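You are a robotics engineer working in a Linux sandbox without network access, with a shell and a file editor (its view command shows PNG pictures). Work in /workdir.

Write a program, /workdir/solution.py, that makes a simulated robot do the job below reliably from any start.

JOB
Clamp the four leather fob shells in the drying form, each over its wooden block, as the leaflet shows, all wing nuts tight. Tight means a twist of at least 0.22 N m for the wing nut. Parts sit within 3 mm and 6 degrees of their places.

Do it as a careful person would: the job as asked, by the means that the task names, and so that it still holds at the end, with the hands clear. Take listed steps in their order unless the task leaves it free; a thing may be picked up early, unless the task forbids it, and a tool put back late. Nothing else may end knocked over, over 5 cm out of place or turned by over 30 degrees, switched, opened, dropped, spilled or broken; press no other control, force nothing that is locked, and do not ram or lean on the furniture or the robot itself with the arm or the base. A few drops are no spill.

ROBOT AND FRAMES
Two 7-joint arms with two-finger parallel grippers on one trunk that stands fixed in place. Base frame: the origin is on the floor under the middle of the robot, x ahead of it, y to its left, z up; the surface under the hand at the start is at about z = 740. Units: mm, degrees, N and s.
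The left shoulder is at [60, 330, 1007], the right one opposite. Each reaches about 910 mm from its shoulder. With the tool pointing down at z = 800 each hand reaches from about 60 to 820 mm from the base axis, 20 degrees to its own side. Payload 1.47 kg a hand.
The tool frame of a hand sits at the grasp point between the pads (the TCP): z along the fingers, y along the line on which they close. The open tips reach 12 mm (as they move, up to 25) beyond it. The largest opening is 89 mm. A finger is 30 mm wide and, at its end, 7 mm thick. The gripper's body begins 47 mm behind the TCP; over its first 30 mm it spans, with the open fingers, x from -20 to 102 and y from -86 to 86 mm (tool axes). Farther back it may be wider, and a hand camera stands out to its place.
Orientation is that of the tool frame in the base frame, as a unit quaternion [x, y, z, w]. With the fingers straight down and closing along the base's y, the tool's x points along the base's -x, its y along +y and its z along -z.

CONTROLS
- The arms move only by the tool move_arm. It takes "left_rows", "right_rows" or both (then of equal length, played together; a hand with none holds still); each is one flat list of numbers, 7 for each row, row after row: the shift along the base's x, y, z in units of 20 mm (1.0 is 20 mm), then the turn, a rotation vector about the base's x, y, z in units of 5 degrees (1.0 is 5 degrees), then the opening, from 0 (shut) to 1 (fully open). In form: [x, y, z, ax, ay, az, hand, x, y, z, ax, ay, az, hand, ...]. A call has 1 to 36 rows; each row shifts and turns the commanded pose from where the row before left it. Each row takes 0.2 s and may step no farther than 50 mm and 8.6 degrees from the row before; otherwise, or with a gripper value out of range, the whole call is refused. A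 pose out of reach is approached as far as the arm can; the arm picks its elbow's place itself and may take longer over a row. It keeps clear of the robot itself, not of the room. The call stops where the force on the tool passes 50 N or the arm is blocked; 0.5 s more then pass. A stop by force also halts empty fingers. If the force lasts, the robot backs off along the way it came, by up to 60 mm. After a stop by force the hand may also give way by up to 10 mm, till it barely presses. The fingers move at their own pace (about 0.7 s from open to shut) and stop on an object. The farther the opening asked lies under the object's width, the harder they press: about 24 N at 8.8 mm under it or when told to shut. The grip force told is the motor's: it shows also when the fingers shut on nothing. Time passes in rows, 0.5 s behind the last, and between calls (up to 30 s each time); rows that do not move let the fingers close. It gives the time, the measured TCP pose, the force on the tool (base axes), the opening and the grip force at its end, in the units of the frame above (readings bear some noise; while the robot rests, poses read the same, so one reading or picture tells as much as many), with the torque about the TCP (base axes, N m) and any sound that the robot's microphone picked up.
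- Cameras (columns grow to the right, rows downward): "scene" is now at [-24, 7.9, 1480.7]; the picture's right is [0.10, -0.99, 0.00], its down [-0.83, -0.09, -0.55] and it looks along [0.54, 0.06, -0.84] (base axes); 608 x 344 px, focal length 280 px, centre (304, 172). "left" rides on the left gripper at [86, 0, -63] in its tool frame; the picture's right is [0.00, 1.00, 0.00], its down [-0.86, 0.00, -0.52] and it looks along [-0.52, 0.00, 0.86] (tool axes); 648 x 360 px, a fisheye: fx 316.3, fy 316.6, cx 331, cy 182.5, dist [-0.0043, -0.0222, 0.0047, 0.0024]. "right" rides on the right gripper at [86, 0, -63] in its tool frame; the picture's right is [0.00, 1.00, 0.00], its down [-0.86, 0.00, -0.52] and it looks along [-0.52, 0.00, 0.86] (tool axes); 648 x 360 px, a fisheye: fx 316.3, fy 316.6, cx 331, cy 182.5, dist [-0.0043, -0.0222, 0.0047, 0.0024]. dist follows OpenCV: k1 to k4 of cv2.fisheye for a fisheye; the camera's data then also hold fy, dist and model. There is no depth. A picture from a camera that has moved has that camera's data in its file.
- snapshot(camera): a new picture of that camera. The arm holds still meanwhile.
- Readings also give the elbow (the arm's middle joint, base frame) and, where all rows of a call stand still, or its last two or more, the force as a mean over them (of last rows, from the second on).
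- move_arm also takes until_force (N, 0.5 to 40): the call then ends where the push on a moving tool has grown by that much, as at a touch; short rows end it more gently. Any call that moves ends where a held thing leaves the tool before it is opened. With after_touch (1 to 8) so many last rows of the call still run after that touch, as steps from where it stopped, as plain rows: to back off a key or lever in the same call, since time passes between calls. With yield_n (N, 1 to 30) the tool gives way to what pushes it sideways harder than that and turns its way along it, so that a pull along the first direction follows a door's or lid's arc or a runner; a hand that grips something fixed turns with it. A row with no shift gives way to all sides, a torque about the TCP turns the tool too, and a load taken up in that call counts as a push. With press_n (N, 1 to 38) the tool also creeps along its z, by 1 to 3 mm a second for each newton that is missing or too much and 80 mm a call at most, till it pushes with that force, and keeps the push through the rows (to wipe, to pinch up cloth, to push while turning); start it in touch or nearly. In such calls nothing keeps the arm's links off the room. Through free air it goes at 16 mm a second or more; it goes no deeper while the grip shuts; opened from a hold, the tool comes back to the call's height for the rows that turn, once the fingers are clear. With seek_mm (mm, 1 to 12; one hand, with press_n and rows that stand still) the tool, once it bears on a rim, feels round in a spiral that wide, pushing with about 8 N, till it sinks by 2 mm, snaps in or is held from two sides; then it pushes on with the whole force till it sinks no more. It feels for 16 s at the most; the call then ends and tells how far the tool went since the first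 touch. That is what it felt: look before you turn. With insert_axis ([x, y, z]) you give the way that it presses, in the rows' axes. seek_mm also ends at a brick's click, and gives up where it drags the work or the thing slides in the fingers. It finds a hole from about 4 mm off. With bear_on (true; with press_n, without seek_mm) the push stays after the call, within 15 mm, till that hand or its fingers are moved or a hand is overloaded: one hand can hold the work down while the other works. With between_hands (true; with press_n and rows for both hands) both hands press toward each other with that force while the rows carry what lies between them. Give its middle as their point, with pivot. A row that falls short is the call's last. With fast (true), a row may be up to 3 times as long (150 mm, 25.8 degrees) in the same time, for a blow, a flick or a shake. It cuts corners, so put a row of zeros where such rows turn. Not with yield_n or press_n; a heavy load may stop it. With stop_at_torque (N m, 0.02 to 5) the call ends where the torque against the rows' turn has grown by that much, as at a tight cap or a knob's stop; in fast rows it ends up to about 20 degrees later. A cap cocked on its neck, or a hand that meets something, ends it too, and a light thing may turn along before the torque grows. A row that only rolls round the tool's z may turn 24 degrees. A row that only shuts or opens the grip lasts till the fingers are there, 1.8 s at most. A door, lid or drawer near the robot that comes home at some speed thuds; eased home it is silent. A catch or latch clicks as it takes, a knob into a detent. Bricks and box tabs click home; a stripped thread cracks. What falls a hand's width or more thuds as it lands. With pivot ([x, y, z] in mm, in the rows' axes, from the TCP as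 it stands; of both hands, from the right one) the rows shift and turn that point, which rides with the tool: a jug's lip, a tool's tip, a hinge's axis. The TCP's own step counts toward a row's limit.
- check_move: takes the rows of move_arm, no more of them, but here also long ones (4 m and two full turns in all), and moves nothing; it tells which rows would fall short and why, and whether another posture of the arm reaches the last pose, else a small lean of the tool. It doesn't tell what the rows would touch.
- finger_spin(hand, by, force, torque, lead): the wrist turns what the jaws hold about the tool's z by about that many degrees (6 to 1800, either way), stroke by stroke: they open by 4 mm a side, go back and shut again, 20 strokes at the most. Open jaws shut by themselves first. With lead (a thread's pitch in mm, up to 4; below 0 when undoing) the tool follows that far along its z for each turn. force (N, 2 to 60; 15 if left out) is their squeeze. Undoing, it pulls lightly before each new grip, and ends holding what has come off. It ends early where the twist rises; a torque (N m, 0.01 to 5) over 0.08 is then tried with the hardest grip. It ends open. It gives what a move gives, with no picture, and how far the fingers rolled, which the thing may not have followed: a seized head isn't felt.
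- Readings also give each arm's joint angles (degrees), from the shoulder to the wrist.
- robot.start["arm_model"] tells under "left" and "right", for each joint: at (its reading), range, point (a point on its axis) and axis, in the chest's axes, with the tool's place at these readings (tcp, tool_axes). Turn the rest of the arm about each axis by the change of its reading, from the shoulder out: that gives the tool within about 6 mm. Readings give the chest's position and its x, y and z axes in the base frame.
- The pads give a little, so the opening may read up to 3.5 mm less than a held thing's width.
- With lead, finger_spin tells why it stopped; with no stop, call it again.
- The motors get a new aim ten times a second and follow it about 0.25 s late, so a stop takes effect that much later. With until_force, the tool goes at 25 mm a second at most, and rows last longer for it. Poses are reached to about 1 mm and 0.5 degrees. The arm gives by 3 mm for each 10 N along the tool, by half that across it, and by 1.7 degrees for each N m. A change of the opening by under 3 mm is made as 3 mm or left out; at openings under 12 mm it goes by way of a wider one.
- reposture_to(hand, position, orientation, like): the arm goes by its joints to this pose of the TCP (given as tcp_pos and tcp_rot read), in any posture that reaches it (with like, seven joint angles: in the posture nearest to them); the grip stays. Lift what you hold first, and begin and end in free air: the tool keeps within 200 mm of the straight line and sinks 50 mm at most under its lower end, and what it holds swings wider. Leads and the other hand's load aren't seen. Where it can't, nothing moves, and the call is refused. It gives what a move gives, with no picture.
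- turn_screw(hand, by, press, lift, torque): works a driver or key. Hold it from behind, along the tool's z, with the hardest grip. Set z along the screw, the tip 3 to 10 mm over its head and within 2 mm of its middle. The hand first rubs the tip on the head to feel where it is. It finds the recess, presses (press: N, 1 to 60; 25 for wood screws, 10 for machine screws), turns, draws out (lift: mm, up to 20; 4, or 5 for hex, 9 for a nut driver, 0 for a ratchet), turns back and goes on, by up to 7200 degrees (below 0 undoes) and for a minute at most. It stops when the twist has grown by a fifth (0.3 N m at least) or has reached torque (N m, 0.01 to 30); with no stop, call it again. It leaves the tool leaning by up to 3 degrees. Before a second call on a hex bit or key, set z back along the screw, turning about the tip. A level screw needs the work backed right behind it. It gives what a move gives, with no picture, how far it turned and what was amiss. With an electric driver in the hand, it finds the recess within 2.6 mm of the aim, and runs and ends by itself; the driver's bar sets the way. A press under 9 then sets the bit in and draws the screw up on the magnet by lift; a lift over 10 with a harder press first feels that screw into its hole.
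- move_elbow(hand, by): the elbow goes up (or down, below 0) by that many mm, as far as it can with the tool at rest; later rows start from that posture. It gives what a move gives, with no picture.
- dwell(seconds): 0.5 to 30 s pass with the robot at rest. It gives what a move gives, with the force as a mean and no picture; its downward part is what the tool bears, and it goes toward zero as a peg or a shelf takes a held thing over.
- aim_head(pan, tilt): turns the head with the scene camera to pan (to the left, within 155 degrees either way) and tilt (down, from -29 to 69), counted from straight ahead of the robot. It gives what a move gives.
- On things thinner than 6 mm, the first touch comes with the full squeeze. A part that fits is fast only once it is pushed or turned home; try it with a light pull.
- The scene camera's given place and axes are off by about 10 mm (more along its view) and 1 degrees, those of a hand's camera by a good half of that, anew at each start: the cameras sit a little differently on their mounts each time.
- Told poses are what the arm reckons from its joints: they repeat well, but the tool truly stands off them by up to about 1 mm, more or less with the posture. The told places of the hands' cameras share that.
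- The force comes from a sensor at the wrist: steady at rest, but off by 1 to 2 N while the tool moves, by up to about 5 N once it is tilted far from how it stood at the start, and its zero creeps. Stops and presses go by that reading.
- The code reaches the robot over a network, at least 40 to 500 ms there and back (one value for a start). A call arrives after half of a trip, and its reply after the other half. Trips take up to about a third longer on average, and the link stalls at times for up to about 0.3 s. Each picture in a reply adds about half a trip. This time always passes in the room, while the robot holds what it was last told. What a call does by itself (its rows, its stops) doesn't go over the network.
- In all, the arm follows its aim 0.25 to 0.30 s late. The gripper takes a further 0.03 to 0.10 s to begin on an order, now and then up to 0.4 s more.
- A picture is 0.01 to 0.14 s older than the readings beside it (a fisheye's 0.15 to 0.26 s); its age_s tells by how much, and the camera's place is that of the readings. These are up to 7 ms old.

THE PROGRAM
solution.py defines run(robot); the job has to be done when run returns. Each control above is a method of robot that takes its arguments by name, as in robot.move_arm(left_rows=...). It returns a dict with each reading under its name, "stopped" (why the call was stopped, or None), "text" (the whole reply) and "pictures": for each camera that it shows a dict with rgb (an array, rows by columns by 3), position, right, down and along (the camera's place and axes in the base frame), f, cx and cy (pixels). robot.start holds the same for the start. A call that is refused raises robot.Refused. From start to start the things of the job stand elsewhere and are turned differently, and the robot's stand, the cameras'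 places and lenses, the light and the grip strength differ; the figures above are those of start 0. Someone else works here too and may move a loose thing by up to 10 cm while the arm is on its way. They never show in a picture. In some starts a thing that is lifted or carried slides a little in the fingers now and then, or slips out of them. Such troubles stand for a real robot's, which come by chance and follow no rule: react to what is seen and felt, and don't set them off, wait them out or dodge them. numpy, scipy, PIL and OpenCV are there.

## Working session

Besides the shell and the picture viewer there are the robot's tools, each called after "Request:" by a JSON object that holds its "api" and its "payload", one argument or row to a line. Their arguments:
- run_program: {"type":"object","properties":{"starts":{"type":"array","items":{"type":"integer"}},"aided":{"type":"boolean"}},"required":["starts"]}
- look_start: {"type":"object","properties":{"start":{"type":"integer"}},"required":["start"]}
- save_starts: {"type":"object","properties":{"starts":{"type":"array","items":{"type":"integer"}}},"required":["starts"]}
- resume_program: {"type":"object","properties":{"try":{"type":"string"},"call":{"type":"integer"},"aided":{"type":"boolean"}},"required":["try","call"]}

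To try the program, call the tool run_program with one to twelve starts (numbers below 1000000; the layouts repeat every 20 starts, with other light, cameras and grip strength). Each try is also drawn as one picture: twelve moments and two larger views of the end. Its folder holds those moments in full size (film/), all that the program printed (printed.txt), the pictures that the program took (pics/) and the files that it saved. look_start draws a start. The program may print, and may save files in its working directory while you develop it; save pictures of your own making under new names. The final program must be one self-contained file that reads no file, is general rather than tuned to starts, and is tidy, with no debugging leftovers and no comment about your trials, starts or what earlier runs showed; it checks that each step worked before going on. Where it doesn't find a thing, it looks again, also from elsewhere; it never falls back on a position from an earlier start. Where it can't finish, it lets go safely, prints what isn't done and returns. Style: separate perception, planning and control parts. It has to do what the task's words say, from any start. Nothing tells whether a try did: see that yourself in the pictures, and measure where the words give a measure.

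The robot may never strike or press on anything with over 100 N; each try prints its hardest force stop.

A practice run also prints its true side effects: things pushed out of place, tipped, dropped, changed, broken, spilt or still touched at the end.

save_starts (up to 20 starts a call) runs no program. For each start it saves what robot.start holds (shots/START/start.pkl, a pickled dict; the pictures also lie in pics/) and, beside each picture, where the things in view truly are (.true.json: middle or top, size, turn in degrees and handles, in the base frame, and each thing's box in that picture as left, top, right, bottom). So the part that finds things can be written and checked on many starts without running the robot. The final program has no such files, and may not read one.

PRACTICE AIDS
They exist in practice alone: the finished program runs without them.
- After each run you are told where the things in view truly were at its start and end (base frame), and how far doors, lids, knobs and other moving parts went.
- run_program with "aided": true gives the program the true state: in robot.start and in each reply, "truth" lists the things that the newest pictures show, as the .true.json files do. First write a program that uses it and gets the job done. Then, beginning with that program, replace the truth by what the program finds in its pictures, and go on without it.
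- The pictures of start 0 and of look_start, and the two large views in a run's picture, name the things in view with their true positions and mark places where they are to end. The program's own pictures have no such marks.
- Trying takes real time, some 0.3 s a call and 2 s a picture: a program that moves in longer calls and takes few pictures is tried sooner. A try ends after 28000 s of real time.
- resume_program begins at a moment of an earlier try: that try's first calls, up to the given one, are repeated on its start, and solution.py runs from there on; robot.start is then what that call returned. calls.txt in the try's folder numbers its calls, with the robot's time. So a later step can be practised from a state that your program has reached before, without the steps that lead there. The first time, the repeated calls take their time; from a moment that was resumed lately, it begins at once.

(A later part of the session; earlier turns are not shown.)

```bash
cd /workdir/runs; for s in 100 101 102 103 104 105 106 107 108 109 110; do echo "-- $s"; awk '/== install wing nut/{exit} {print}' 013_start$s/log.txt | grep "SETBACK\|lower False\|home False\|> None\|form False" | cut -c1-190; done
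```

```text
-- 100
[241 420] lower False [ 0.   0.5 12.4  0.3 -0.4  0.5]
[248 427] lower False [-0.3 -0.2 12.3 -0.9  1.5 -0.3]
[257 436] lower False [ 0.1  0.1 12.4  0.3 -0.1  0.1]
[258 438] SETBACK in insert the washer does not go into its place
-- 101
[14 39] SETBACK in touch the frame was not felt
[64 184] SETBACK in follow the left arm fell short (out of reach)
-- 102
[9 24] SETBACK in follow the right arm fell short (stopped in row 10 (right hand): the arm was blocked (forearm on something outside); the commanded pose is now the measured one)
-- 103
-- 104
[87 208] SETBACK in follow the oval block slipped out of the fingers
[235 480] lower False [-0.6  0.  13.3 -3.1  1.5 -0.4]
-- 105
[64 151] SETBACK in follow the oval block slipped out of the fingers
[180 351] SETBACK in follow the oval shell slipped out of the fingers
[188 363] identify oval shell c[641.4  94.8 767.6] yaw 68.4 tilt 173.5 q0.96 d0.01 v0.97 -> None  TRUE oval leather shell [646.0, 93.0, 779.0] yaw 71.0 tilt 36
[199 390] identify oval shell c[637.4  95.6 776.2] yaw 70.2 tilt 22.1 q0.92 d0.14 v0.96 -> None  TRUE oval leather shell [646.0, 93.0, 779.0] yaw 71.0 tilt 36
[209 409] identify oval shell c[637.2  95.7 776.1] yaw 70.4 tilt 22.0 q0.95 d0.12 v0.96 -> None  TRUE oval leather shell [646.0, 93.0, 779.0] yaw 71.0 tilt 36
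[222 444] identify oval shell c[642.5 109.1 762.7] yaw 75.1 tilt 25.9 q0.80 d0.43 v0.71 -> None  TRUE oval leather shell [646.0, 93.0, 779.0] yaw 71.0 tilt 36
[233 479] identify oval shell c[636.9  96.  775.3] yaw 70.0 tilt 21.3 q0.90 d0.14 v0.95 -> None  TRUE oval leather shell [646.0, 93.0, 779.0] yaw 71.0 tilt 36
[246 520] SETBACK in take something is under the fingers
[258 546] SETBACK in take the fingers closed to 0 mm, not 77 mm
[300 623] SETBACK in follow the left arm fell short (out of reach)
[301 624] SETBACK in follow the left arm fell short (out of reach)
[302 625] SETBACK in follow the left arm fell short (out of reach)
-- 106
[278 465] lower False [ 0.5 -0.2 12.4  0.4  0.4  0.2]
-- 107
-- 108
[211 352] identify washer c[ 573.2 -183.8  746.7] yaw 17.5 tilt 6.8 q0.93 d0.97 v1.00 -> None  TRUE brass washer [571.0, -191.0, 756.0] yaw 92.0 tilt 0
-- 109
[209 460] identify washer c[ 527.2 -181.8  747.4] yaw -0.3 tilt 5.8 q0.93 d0.98 v1.00 -> None  TRUE brass washer [526.0, -190.0, 756.0] yaw 90.0 tilt 0
[245 530] lower False [-0.1  0.3 12.3  0.7  0.2 -0. ]
-- 110
```

```bash
cd /workdir/runs; grep -v "bias" 013_start101/log.txt | awk -F'[][ ]' '($2>=12 && $2<=27) || ($2>=60 && $2<=72)' | cut -c1-200; echo;  grep -v "bias" 013_start100/log.txt | awk -F'[][ ]' '$2>=233 && $2<=285' | cut -c1-190 | sed 's/stopped in row.*/STOP/' | head -95
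```

```text
[12 32]    . snapshot right
[12 32] calibrate frame c[283.1 -89.3 759.8] yaw 86.5 tilt 0.0 q0.95 d1.00 v1.00 [0.41, 0.8, 6.35, -0.23, 0.23, -0.41]  TRUE clamp frame [285.0, -88.0, 759.0] yaw -94.0 tilt 0
[13 37]    . move_arm r 9  [289.4  12.3 788.6] tw 59.8 ln 0.2 gap 0.0 F [0.1, -0.1, 0.0] T [0.01, 0.01, 0.0] q7 -54.1 
[14 39]    . move_arm r 8 {'until_force': 4} [289.7  12.5 768.5] tw 59.8 ln 0.1 gap 0.0 F [0.2, 0.0, -0.3] T [0.01, 0.02, 0.0] q7 -51.5 
[14 39] SETBACK in touch the frame was not felt
[15 45]    . move_arm r 26  [285.6 -91.4 873.8] tw -99.1 ln 9.9 gap 88.8 F [-0.5, -0.1, -1.0] T [0.0, -0.08, 0.01] q7 97.2 
[16 45]    . snapshot right
[17 51]    . move_arm r 11  [306.9 -61.4 869.2] tw -27.2 ln 4.9 gap 88.8 F [-0.3, -0.2, -0.1] T [0.03, -0.05, 0.0] q7 20.8 
[18 51]    . snapshot right
[19 58]    . move_arm r 19  [ 270.8 -236.1  870.3] tw 76.6 ln 24.9 gap 88.8 F [1.6, 0.6, 0.4] T [-0.12, 0.2, 0.11] q7 -98.6 
[20 58]    . snapshot right
[21 64]    . move_arm r 12  [ 251.  -131.7  873. ] tw 107.1 ln 5.0 gap 88.8 F [0.0, 0.3, 0.0] T [-0.05, 0.0, 0.01] q7 -110.1 
[22 64]    . snapshot right
[22 64] calibrate frame c[ 265.  -141.7  759.5] yaw 86.2 tilt 0.0 q0.94 d1.00 v1.00 [0.61, 0.44, 6.77, -0.27, 0.1, -0.11]  TRUE clamp frame [267.0, -140.0, 759.0] yaw -94.0 tilt 0
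[23 69]    . move_arm r 10  [272.5 -40.8 789.1] tw 59.9 ln 0.0 gap 0.0 F [-0.1, 0.1, -0.1] T [-0.01, -0.02, 0.01] q7 -59.9 
[24 72]    . move_arm r 8 {'until_force': 4} [272.7 -40.7 773.4] tw 59.8 ln 0.0 gap 0.0 F [0.0, 0.4, -0.1] T [-0.06, 0.0, 0.0] q7 -59.3 stopped in row 8 (right hand): the force on the tool changed by 
[25 73]    . move_arm r 2 {'press_n': 4} [272.8 -40.6 773.3] tw 59.8 ln 0.0 gap 0.0 F [-0.7, -0.8, 4.7] T [-0.13, 0.05, 0.0] q7 -59.2 
[26 74]    . move_arm r 3  [272.5 -40.6 791.1] tw 59.9 ln 0.2 gap 0.0 F [-0.3, 0.4, -0.3] T [-0.07, -0.06, -0.01] q7 -59.9 
[26 74] miss [ 0.3  0.   2.2 -0.   0.2 -0.1]
[26 74] touch 748.8445758064214
[26 74] calibrate frame c[ 264.9 -141.7  757.9] yaw 86.2 tilt 0.0 q0.82 d1.00 v1.00 [0.86, -0.36, 8.24, -0.28, 0.06, -0.12]  TRUE clamp frame [267.0, -140.0, 759.0] yaw -94.0 tilt 0
[27 77]    . move_arm r 9  [467.2 -91.5 923.1] tw 83.5 ln 15.1 gap 88.8 F [0.9, 0.7, 0.5] T [-0.12, 0.12, 0.04] q7 -100.5 
[60 175]    . move_arm l 5  [543.  114.1 786.5] tw -68.9 ln 9.5 gap 72.9 F [-0.9, 0.0, 0.5] T [0.0, -0.13, 0.0] q7 -34.1 
[61 177]    . move_arm l 6 {'until_force': 5} [540.7 114.  769.9] tw -68.3 ln 9.6 gap 72.9 F [-1.1, 0.1, 0.3] T [-0.03, -0.16, -0.01] q7 -33.1 
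[62 179]    . move_arm l 1  [540.8 114.2 770. ] tw -68.3 ln 9.6 gap 55.9 F [-1.0, -0.1, 0.5] T [0.01, -0.16, -0.01] q7 -33.1 
[63 181]    . move_arm l 3  [540.9 114.3 794.9] tw -68.3 ln 9.6 gap 55.9 F [-0.9, 0.5, 0.1] T [-0.08, -0.13, 0.01] q7 -33.5 
[63 181] == insert oval block [ 44. -34.] real 306
[64 184]    . move_arm l 18  [ 460.6 -115.3  825.9] tw 38.7 ln 1.3 gap 55.9 F [-0.5, 0.6, 0.0] T [-0.08, -0.07, 0.02] q7 75.5 
[64 184] SETBACK in follow the left arm fell short (out of reach)
[64 184] PRINT Trying again, as the left arm fell short (out of reach).
[64 184] == recover oval block [ 44. -34.] real 311
[65 186]    . move_arm l 3  [ 461.4 -115.   851.8] tw 38.7 ln 1.4 gap 55.9 F [-0.4, 0.5, -0.2] T [-0.08, -0.06, -0.01] q7 75.0 
[65 186] miss [-0.8 -0.3 -0.9  0.1  0.2 -0. ]
[65 186] == put_down oval block [ 44. -34.] real 314
[66 190]    . move_arm l 13  [605.8 243.7 777.6] tw 59.9 ln 0.4 gap 55.9 F [0.1, 0.4, 0.4] T [-0.05, 0.02, -0.01] q7 101.3 
[66 190] miss [ 0.9  0.5  1.2  0.5 -0.   0.1]
[67 192]    . move_arm l 6 {'until_force': 3} [606.9 244.3 765.9] tw 59.8 ln 0.2 gap 55.9 F [-0.6, 0.3, 0.7] T [-0.03, -0.08, 0.0] q7 101.4 stopped in row 6 (left hand): the force on the tool changed 
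[68 193]    . move_arm l 1  [606.9 244.3 765.9] tw 59.8 ln 0.2 gap 67.2 F [-0.5, 0.5, 0.3] T [-0.08, -0.06, 0.0] q7 101.4 
[69 195]    . move_arm l 5  [606.8 244.3 810.6] tw 59.8 ln 0.2 gap 67.2 F [-0.2, 0.4, 0.2] T [-0.06, -0.02, -0.01] q7 100.5 
[69 195] == examine oval block [ 44. -34.] real 327
[69 195] grasp right [341.9 151.1 775.4] tw 25 ln 1 w 34.8/51 cost 5.6 det 0
[70 198]    . move_arm l 9  [458.7 365.5 979.8] tw 0.1 ln 0.1 gap 67.2 F [-0.8, 0.5, 0.3] T [-0.08, -0.11, 0.0] q7 49.7 
[71 203]    . move_arm r 22  [416.9 152.5 832. ] tw 30.8 ln 0.0 gap 88.8 F [-0.2, -0.1, -0.2] T [0.01, -0.03, 0.0] q7 -20.5 
[71 203] miss [ 0.8 -0.9  0.   0.1 -0.1  0.1]
[72 203]    . snapshot right

[233 410]    . move_arm r 1  [ 462.  -290.1  778.3] tw -27.6 ln 0.7 gap 23.6 F [-0.5, 0.0, 0.6] T [-0.01, -0.09, -0.01] q7 73.8 
[234 412]    . move_arm r 3  [ 461.2 -290.3  802.8] tw -27.6 ln 0.6 gap 23.6 F [-0.1, 0.5, -0.3] T [-0.08, -0.01, 0.0] q7 72.0 
[234 412] == insert washer [-108.  -45.] real 785
[235 415]    . move_arm r 11  [494.9  63.  828.8] tw -16.2 ln 0.4 gap 23.6 F [-0.1, 0.4, -0.2] T [-0.05, -0.01, 0.0] q7 50.4 
[236 415]    . snapshot right
[236 415] held [-0.3  0.9 -0.6 -0.6  0.7  0.2] q0.98 d0.52 v0.77 [495.8  61.8 807.2]  TRUE brass washer [495.0, 62.0, 807.0] yaw 138.0 tilt 1
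[236 415] form True [ 1.1 -0.6  0.2  0. ] [544.3 -44.4 755.7] yaw -94.3 tilt 0.0 q0.89 v0.84
[236 415] stud [ 0.7  0.9 -0. ] q0.76 v1.00
[237 417]    . move_arm r 4  [507.7  67.4 814. ] tw -15.7 ln 0.6 gap 23.6 F [-0.4, 0.3, 0.3] T [-0.05, -0.06, 0.0] q7 48.7 
[238 418]    . move_arm r 2  [507.2  68.9 813.2] tw -15.5 ln 1.1 gap 23.6 F [-0.2, 0.4, 0.0] T [-0.06, -0.02, 0.0] q7 48.0 
[239 419]    . move_arm r 8 {'until_force': 2.5} [507.8  69.1 808.5] tw -15.5 ln 1.1 gap 23.6 F [0.0, -0.3, 0.6] T [-0.05, 0.0, 0.0] q7 47.9 STOP
[240 420]    . move_arm r 2 {'press_n': 4} [507.8  68.6 804.8] tw -15.4 ln 1.2 gap 23.6 F [0.2, 0.1, -0.1] T [-0.06, -0.03, 0.0] q7 48.0 
[241 420]    . snapshot right
[241 420] held [-0.3  0.   0.3 -0.1  0.7 -0.2] q0.95 d0.90 v0.76 [508.1  68.  783.1]  TRUE brass washer [507.0, 69.0, 783.0] yaw 138.0 tilt 0
[241 420] lower False [ 0.   0.5 12.4  0.3 -0.4  0.5]
[242 422]    . move_arm r 3  [507.4  68.8 831.5] tw -15.5 ln 1.1 gap 23.6 F [0.0, 0.1, -0.1] T [-0.02, 0.01, 0.0] q7 47.2 
[243 423]    . move_arm r 2  [496.6  61.5 828.8] tw -16.2 ln 1.6 gap 23.6 F [-0.1, 0.2, -0.3] T [-0.03, -0.01, 0.0] q7 48.6 
[244 423]    . snapshot right
[244 423] held [-0.1  0.   0.  -0.1  0.4 -0.3] q0.98 d0.54 v0.76 [496.5  60.9 806.5]  TRUE brass washer [496.0, 61.0, 806.0] yaw 137.0 tilt 1
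[244 423] form True [-0.2  0.6 -0.4  0.1] [544.1 -43.8 755.3] yaw -94.2 tilt 0.0 q0.89 v0.84
[244 423] stud [ 0.7  0.9 -0. ] q0.74 v1.00
[245 425]    . move_arm r 4  [507.7  68.9 813.2] tw -16.1 ln 1.6 gap 23.6 F [-0.2, 0.4, 0.0] T [-0.06, -0.03, 0.0] q7 47.5 
[246 426]    . move_arm r 8 {'until_force': 2.5} [508.7  69.2 808.5] tw -15.9 ln 1.6 gap 23.6 F [-0.3, 0.2, -0.2] T [-0.03, -0.04, -0.01] q7 47.9 STOP
[247 427]    . move_arm r 2 {'press_n': 4} [507.9  68.9 804.4] tw -16.0 ln 1.6 gap 23.6 F [0.2, -0.2, -0.3] T [-0.01, -0.03, 0.0] q7 48.1 
[248 427]    . snapshot right
[248 427] held [-0.2 -0.   0.1 -0.1 -1.9  0.6] q0.96 d0.80 v0.77 [507.6  67.9 782.6]  TRUE brass washer [507.0, 69.0, 782.0] yaw 137.0 tilt 2
[248 427] lower False [-0.3 -0.2 12.3 -0.9  1.5 -0.3]
[249 429]    . move_arm r 3  [508.1  69.1 831. ] tw -16.4 ln 2.2 gap 23.6 F [-0.4, 0.3, -0.4] T [-0.04, -0.06, 0.0] q7 47.4 
[250 430]    . move_arm r 2  [495.5  62.4 828.7] tw -16.0 ln 1.2 gap 23.6 F [-0.4, 0.6, 0.1] T [-0.09, -0.06, 0.0] q7 49.9 
[251 430]    . snapshot right
[251 430] held [ 0.  -0.1 -0.   0.1  0.5  0.1] q0.98 d0.50 v0.76 [495.6  62.2 806.5]  TRUE brass washer [495.0, 63.0, 807.0] yaw 137.0 tilt 0
[251 430] form True [-0.2 -0.   0.2 -0. ] [543.9 -43.8 755.4] yaw -94.2 tilt 0.0 q0.89 v0.84
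[251 430] stud [ 0.8  0.9 -0. ] q0.77 v1.00
[252 432]    . move_arm r 4  [508.5  69.  813.5] tw -15.2 ln 0.9 gap 23.6 F [-0.4, -0.1, -0.2] T [0.02, -0.07, 0.0] q7 47.7 
[253 433]    . move_arm r 2  [508.4  67.8 813.7] tw -15.6 ln 0.9 gap 23.6 F [-0.1, 0.2, -0.3] T [-0.03, -0.02, 0.0] q7 48.2 
[254 434]    . move_arm r 2  [508.5  69.2 813.8] tw -15.2 ln 0.8 gap 23.6 F [0.0, 0.1, -0.2] T [-0.02, 0.0, 0.0] q7 47.7 
[255 435]    . move_arm r 8 {'until_force': 2.5} [507.5  68.9 808.3] tw -15.2 ln 0.9 gap 23.6 F [0.1, 0.0, 0.1] T [-0.02, 0.0, 0.0] q7 47.9 STOP
[256 436]    . move_arm r 2 {'press_n': 4} [507.7  69.  805. ] tw -15.2 ln 0.9 gap 23.6 F [0.0, -0.1, 0.0] T [-0.01, -0.03, 0.0] q7 47.9 
[257 436]    . snapshot right
[257 436] held [-0.1  0.1  0.1  0.1  0.3  0.2] q0.97 d0.85 v0.76 [507.9  68.1 782.8]  TRUE brass washer [507.0, 69.0, 783.0] yaw 137.0 tilt 0
[257 436] lower False [ 0.1  0.1 12.4  0.3 -0.1  0.1]
[258 438]    . move_arm r 3  [507.1  68.3 831.8] tw -15.2 ln 0.6 gap 23.6 F [-0.1, 0.1, -0.4] T [-0.01, -0.02, 0.0] q7 47.2 
[258 438] miss [ 0.6  0.7 -0.6  0.3  0.2 -0. ]
[258 438] SETBACK in insert the washer does not go into its place
[258 438] PRINT Trying again, as the washer does not go into its place.
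[258 438] == recover washer [-108.  -45.] real 881
[259 439]    . move_arm r 3  [507.3  68.8 856.2] tw -15.2 ln 0.7 gap 23.6 F [-0.1, -0.1, -0.3] T [0.02, -0.01, 0.0] q7 46.3 
[259 439] == put_down washer [-108.  -45.] real 883
[260 442]    . move_arm r 8  [395.3 -48.9 780. ] tw -20.1 ln 0.7 gap 23.6 F [-0.3, 0.2, -0.3] T [-0.02, -0.05, 0.0] q7 63.9 
[261 444]    . move_arm r 6 {'until_force': 3} [396.5 -48.9 765.2] tw -20.1 ln 0.6 gap 23.6 F [-0.1, 0.1, 0.5] T [-0.04, -0.04, 0.0] q7 64.8 STOP
[262 445]    . move_arm r 1  [396.4 -48.9 765.2] tw -20.1 ln 0.6 gap 34.4 F [-0.6, 0.3, 0.1] T [-0.05, -0.08, 0.01] q7 64.8 
[263 447]    . move_arm r 5  [396.8 -48.5 810.2] tw -20.1 ln 0.6 gap 34.8 F [-0.4, 0.1, -0.1] T [-0.01, -0.05, 0.01] q7 61.8 
[263 447] == examine washer [-108.  -45.] real 897
[263 447] grasp right [396.7 -49.9 763.8] tw -21 ln 0 w 24.2/40 cost 2.7 det 0
[264 448]    . move_arm r 3  [ 411.3 -124.6  807.6] tw -11.3 ln 0.2 gap 88.8 F [-0.8, 0.2, 0.0] T [-0.01, -0.12, 0.0] q7 55.4 
[264 448] miss [ 0.8  0.8 -0.1  0.1 -0.   0.2]
[265 448]    . snapshot right
[266 450]    . move_arm r 3  [388.4 -52.5 807.3] tw -21.2 ln 0.3 gap 88.8 F [-0.3, 0.3, 0.0] T [-0.04, -0.05, 0.0] q7 64.0 
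[266 450] miss [-0.9 -0.4  0.5  0.3  0.   0.2]
[267 450]    . snapshot right
[267 450] identify washer c[396.6 -49.9 742.2] yaw 49.2 tilt 0.0 q1.00 d1.00 v1.00 -> washer c[396.3 -49.3 741.8] yaw 46.0 tilt 1.1 q0.89 d0.86 v1.00  TRUE brass washer [396.0, -49.0, 742.0]
[267 450] grasp right [395.9 -49.3 763.3] tw -24 ln 1 w 24.2/40 cost 4.2 det 0
[267 450] == take real 903
[268 452]    . move_arm r 6  [394.6 -49.5 774.7] tw -23.4 ln 1.2 gap 40.0 F [-0.4, 0.4, 0.0] T [-0.06, -0.06, 0.0] q7 68.6 
[269 454]    . move_arm r 4 {'until_force': 5} [394.9 -49.5 764.4] tw -24.0 ln 1.2 gap 40.0 F [-0.5, 0.2, 0.0] T [-0.04, -0.07, 0.0] q7 69.9 STOP
[270 455]    . move_arm r 2  [394.9 -49.7 765.5] tw -23.9 ln 1.2 gap 40.0 F [-0.3, 0.0, -0.1] T [0.01, -0.04, 0.0] q7 69.8 
[271 456]    . move_arm r 1  [394.7 -49.6 765.9] tw -24.0 ln 1.1 gap 23.6 F [-0.3, 0.1, -0.4] T [-0.01, -0.04, 0.01] q7 69.8 
[272 458]    . move_arm r 3  [394.6 -49.7 791.1] tw -24.0 ln 1.1 gap 23.6 F [0.0, 0.2, -0.4] T [-0.03, 0.01, 0.0] q7 67.9 
[272 458] == insert washer [-108.  -45.] real 912
[273 460]    . move_arm r 7  [496.4  62.4 829.6] tw -16.2 ln 0.4 gap 23.6 F [-0.3, 0.6, -0.1] T [-0.09, -0.05, 0.0] q7 49.2 
[273 460] miss [-1.2 -0.7  0.8  0.2 -0.2  0.1]
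[274 460]    . snapshot right
[274 460] held [ 0.3  0.8 -0.3  0.3 -0.4 -0.1] q0.94 d0.54 v0.77 [497.6  62.  806. ]  TRUE brass washer [497.0, 63.0, 806.0] yaw 138.0 tilt 1
[274 460] form True [ 0.3 -0.2  0.2 -0. ] [544.2 -44.  755.6] yaw -94.2 tilt 0.0 q0.89 v0.84
[274 460] stud [ 0.7  0.8 -0. ] q0.77 v1.00
[275 462]    . move_arm r 4  [505.7  68.  815.6] tw -16.1 ln 0.4 gap 23.6 F [-0.2, 0.3, -0.2] T [-0.04, -0.03, 0.0] q7 48.9 
[276 463]    . move_arm r 2  [506.9  67.9 815.7] tw -16.0 ln 0.4 gap 23.6 F [-0.2, 0.3, -0.1] T [-0.05, -0.03, 0.0] q7 48.7 
[277 465]    . move_arm r 8 {'until_force': 2.5} [507.1  68.4 794.6] tw -15.5 ln 0.5 gap 23.6 F [-0.2, 0.2, 0.3] T [-0.01, -0.01, 0.01] q7 48.7 STOP
[278 465]    . snapshot right
[278 465] held [ 0.1  0.  -0.   0.1  0.9  0.1] q0.87 d0.37 v0.77 [508.9  68.1 770.9]  TRUE brass washer [508.0, 69.0, 771.0] yaw 139.0 tilt 0
[278 465] lower True [ 0.9  0.3  0.3  0.4 -0.7  0.4]
[279 467]    . move_arm r 1  [507.1  68.4 794.6] tw -15.5 ln 0.5 gap 34.4 F [-0.1, 0.2, -0.1] T [-0.03, -0.02, 0.0] q7 48.7 
[280 468]    . move_arm r 5  [507.2  68.7 839.5] tw -15.5 ln 0.7 gap 34.8 F [-0.1, 0.2, -0.3] T [-0.04, -0.01, 0.0] q7 47.2 
[281 468]    . snapshot right
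[281 468] form True [ 0.1  0.  -0.1  0. ] [544.3 -44.  755.6] yaw -94.2 tilt 0.0 q0.91 v0.85
[281 468] home True washer [-0.8  0.7 -0.7 -0.4 -0.1  0.4] m0.63  TRUE brass washer [508.0, 69.0, 771.0] yaw 139.0 tilt 0
[281 468] == install washer [108. -45.] real 952
[281 468] == examine washer [108. -45.] real 952
[281 468] grasp right [ 399.  -290.   772.4] tw 21 ln 4 w 24.2/40 cost 2.5 det 0
[282 472]    . move_arm r 13  [ 423.  -362.1  815.8] tw 32.5 ln 0.2 gap 88.8 F [-0.1, 0.3, 0.0] T [-0.04, -0.01, 0.0] q7 14.1 
[282 472] miss [ 0.4  0.9  0.4 -0.1 -0.1  0. ]
[283 472]    . snapshot right
[284 474]    . move_arm r 3  [ 388.2 -294.6  817. ] tw 21.1 ln 0.2 gap 88.8 F [-0.3, 0.2, 0.2] T [-0.03, -0.05, 0.0] q7 25.3 
[285 474]    . snapshot right
[285 474] identify washer c[ 397.5 -290.6  750.9] yaw -2.7 tilt 4.4 q0.90 d0.94 v1.00 -> washer c[ 398.9 -290.4  755.9] yaw -2.7 tilt 0.3 q0.90 d0.90 v1.00  TRUE brass washer [398.0, -290.0,
```

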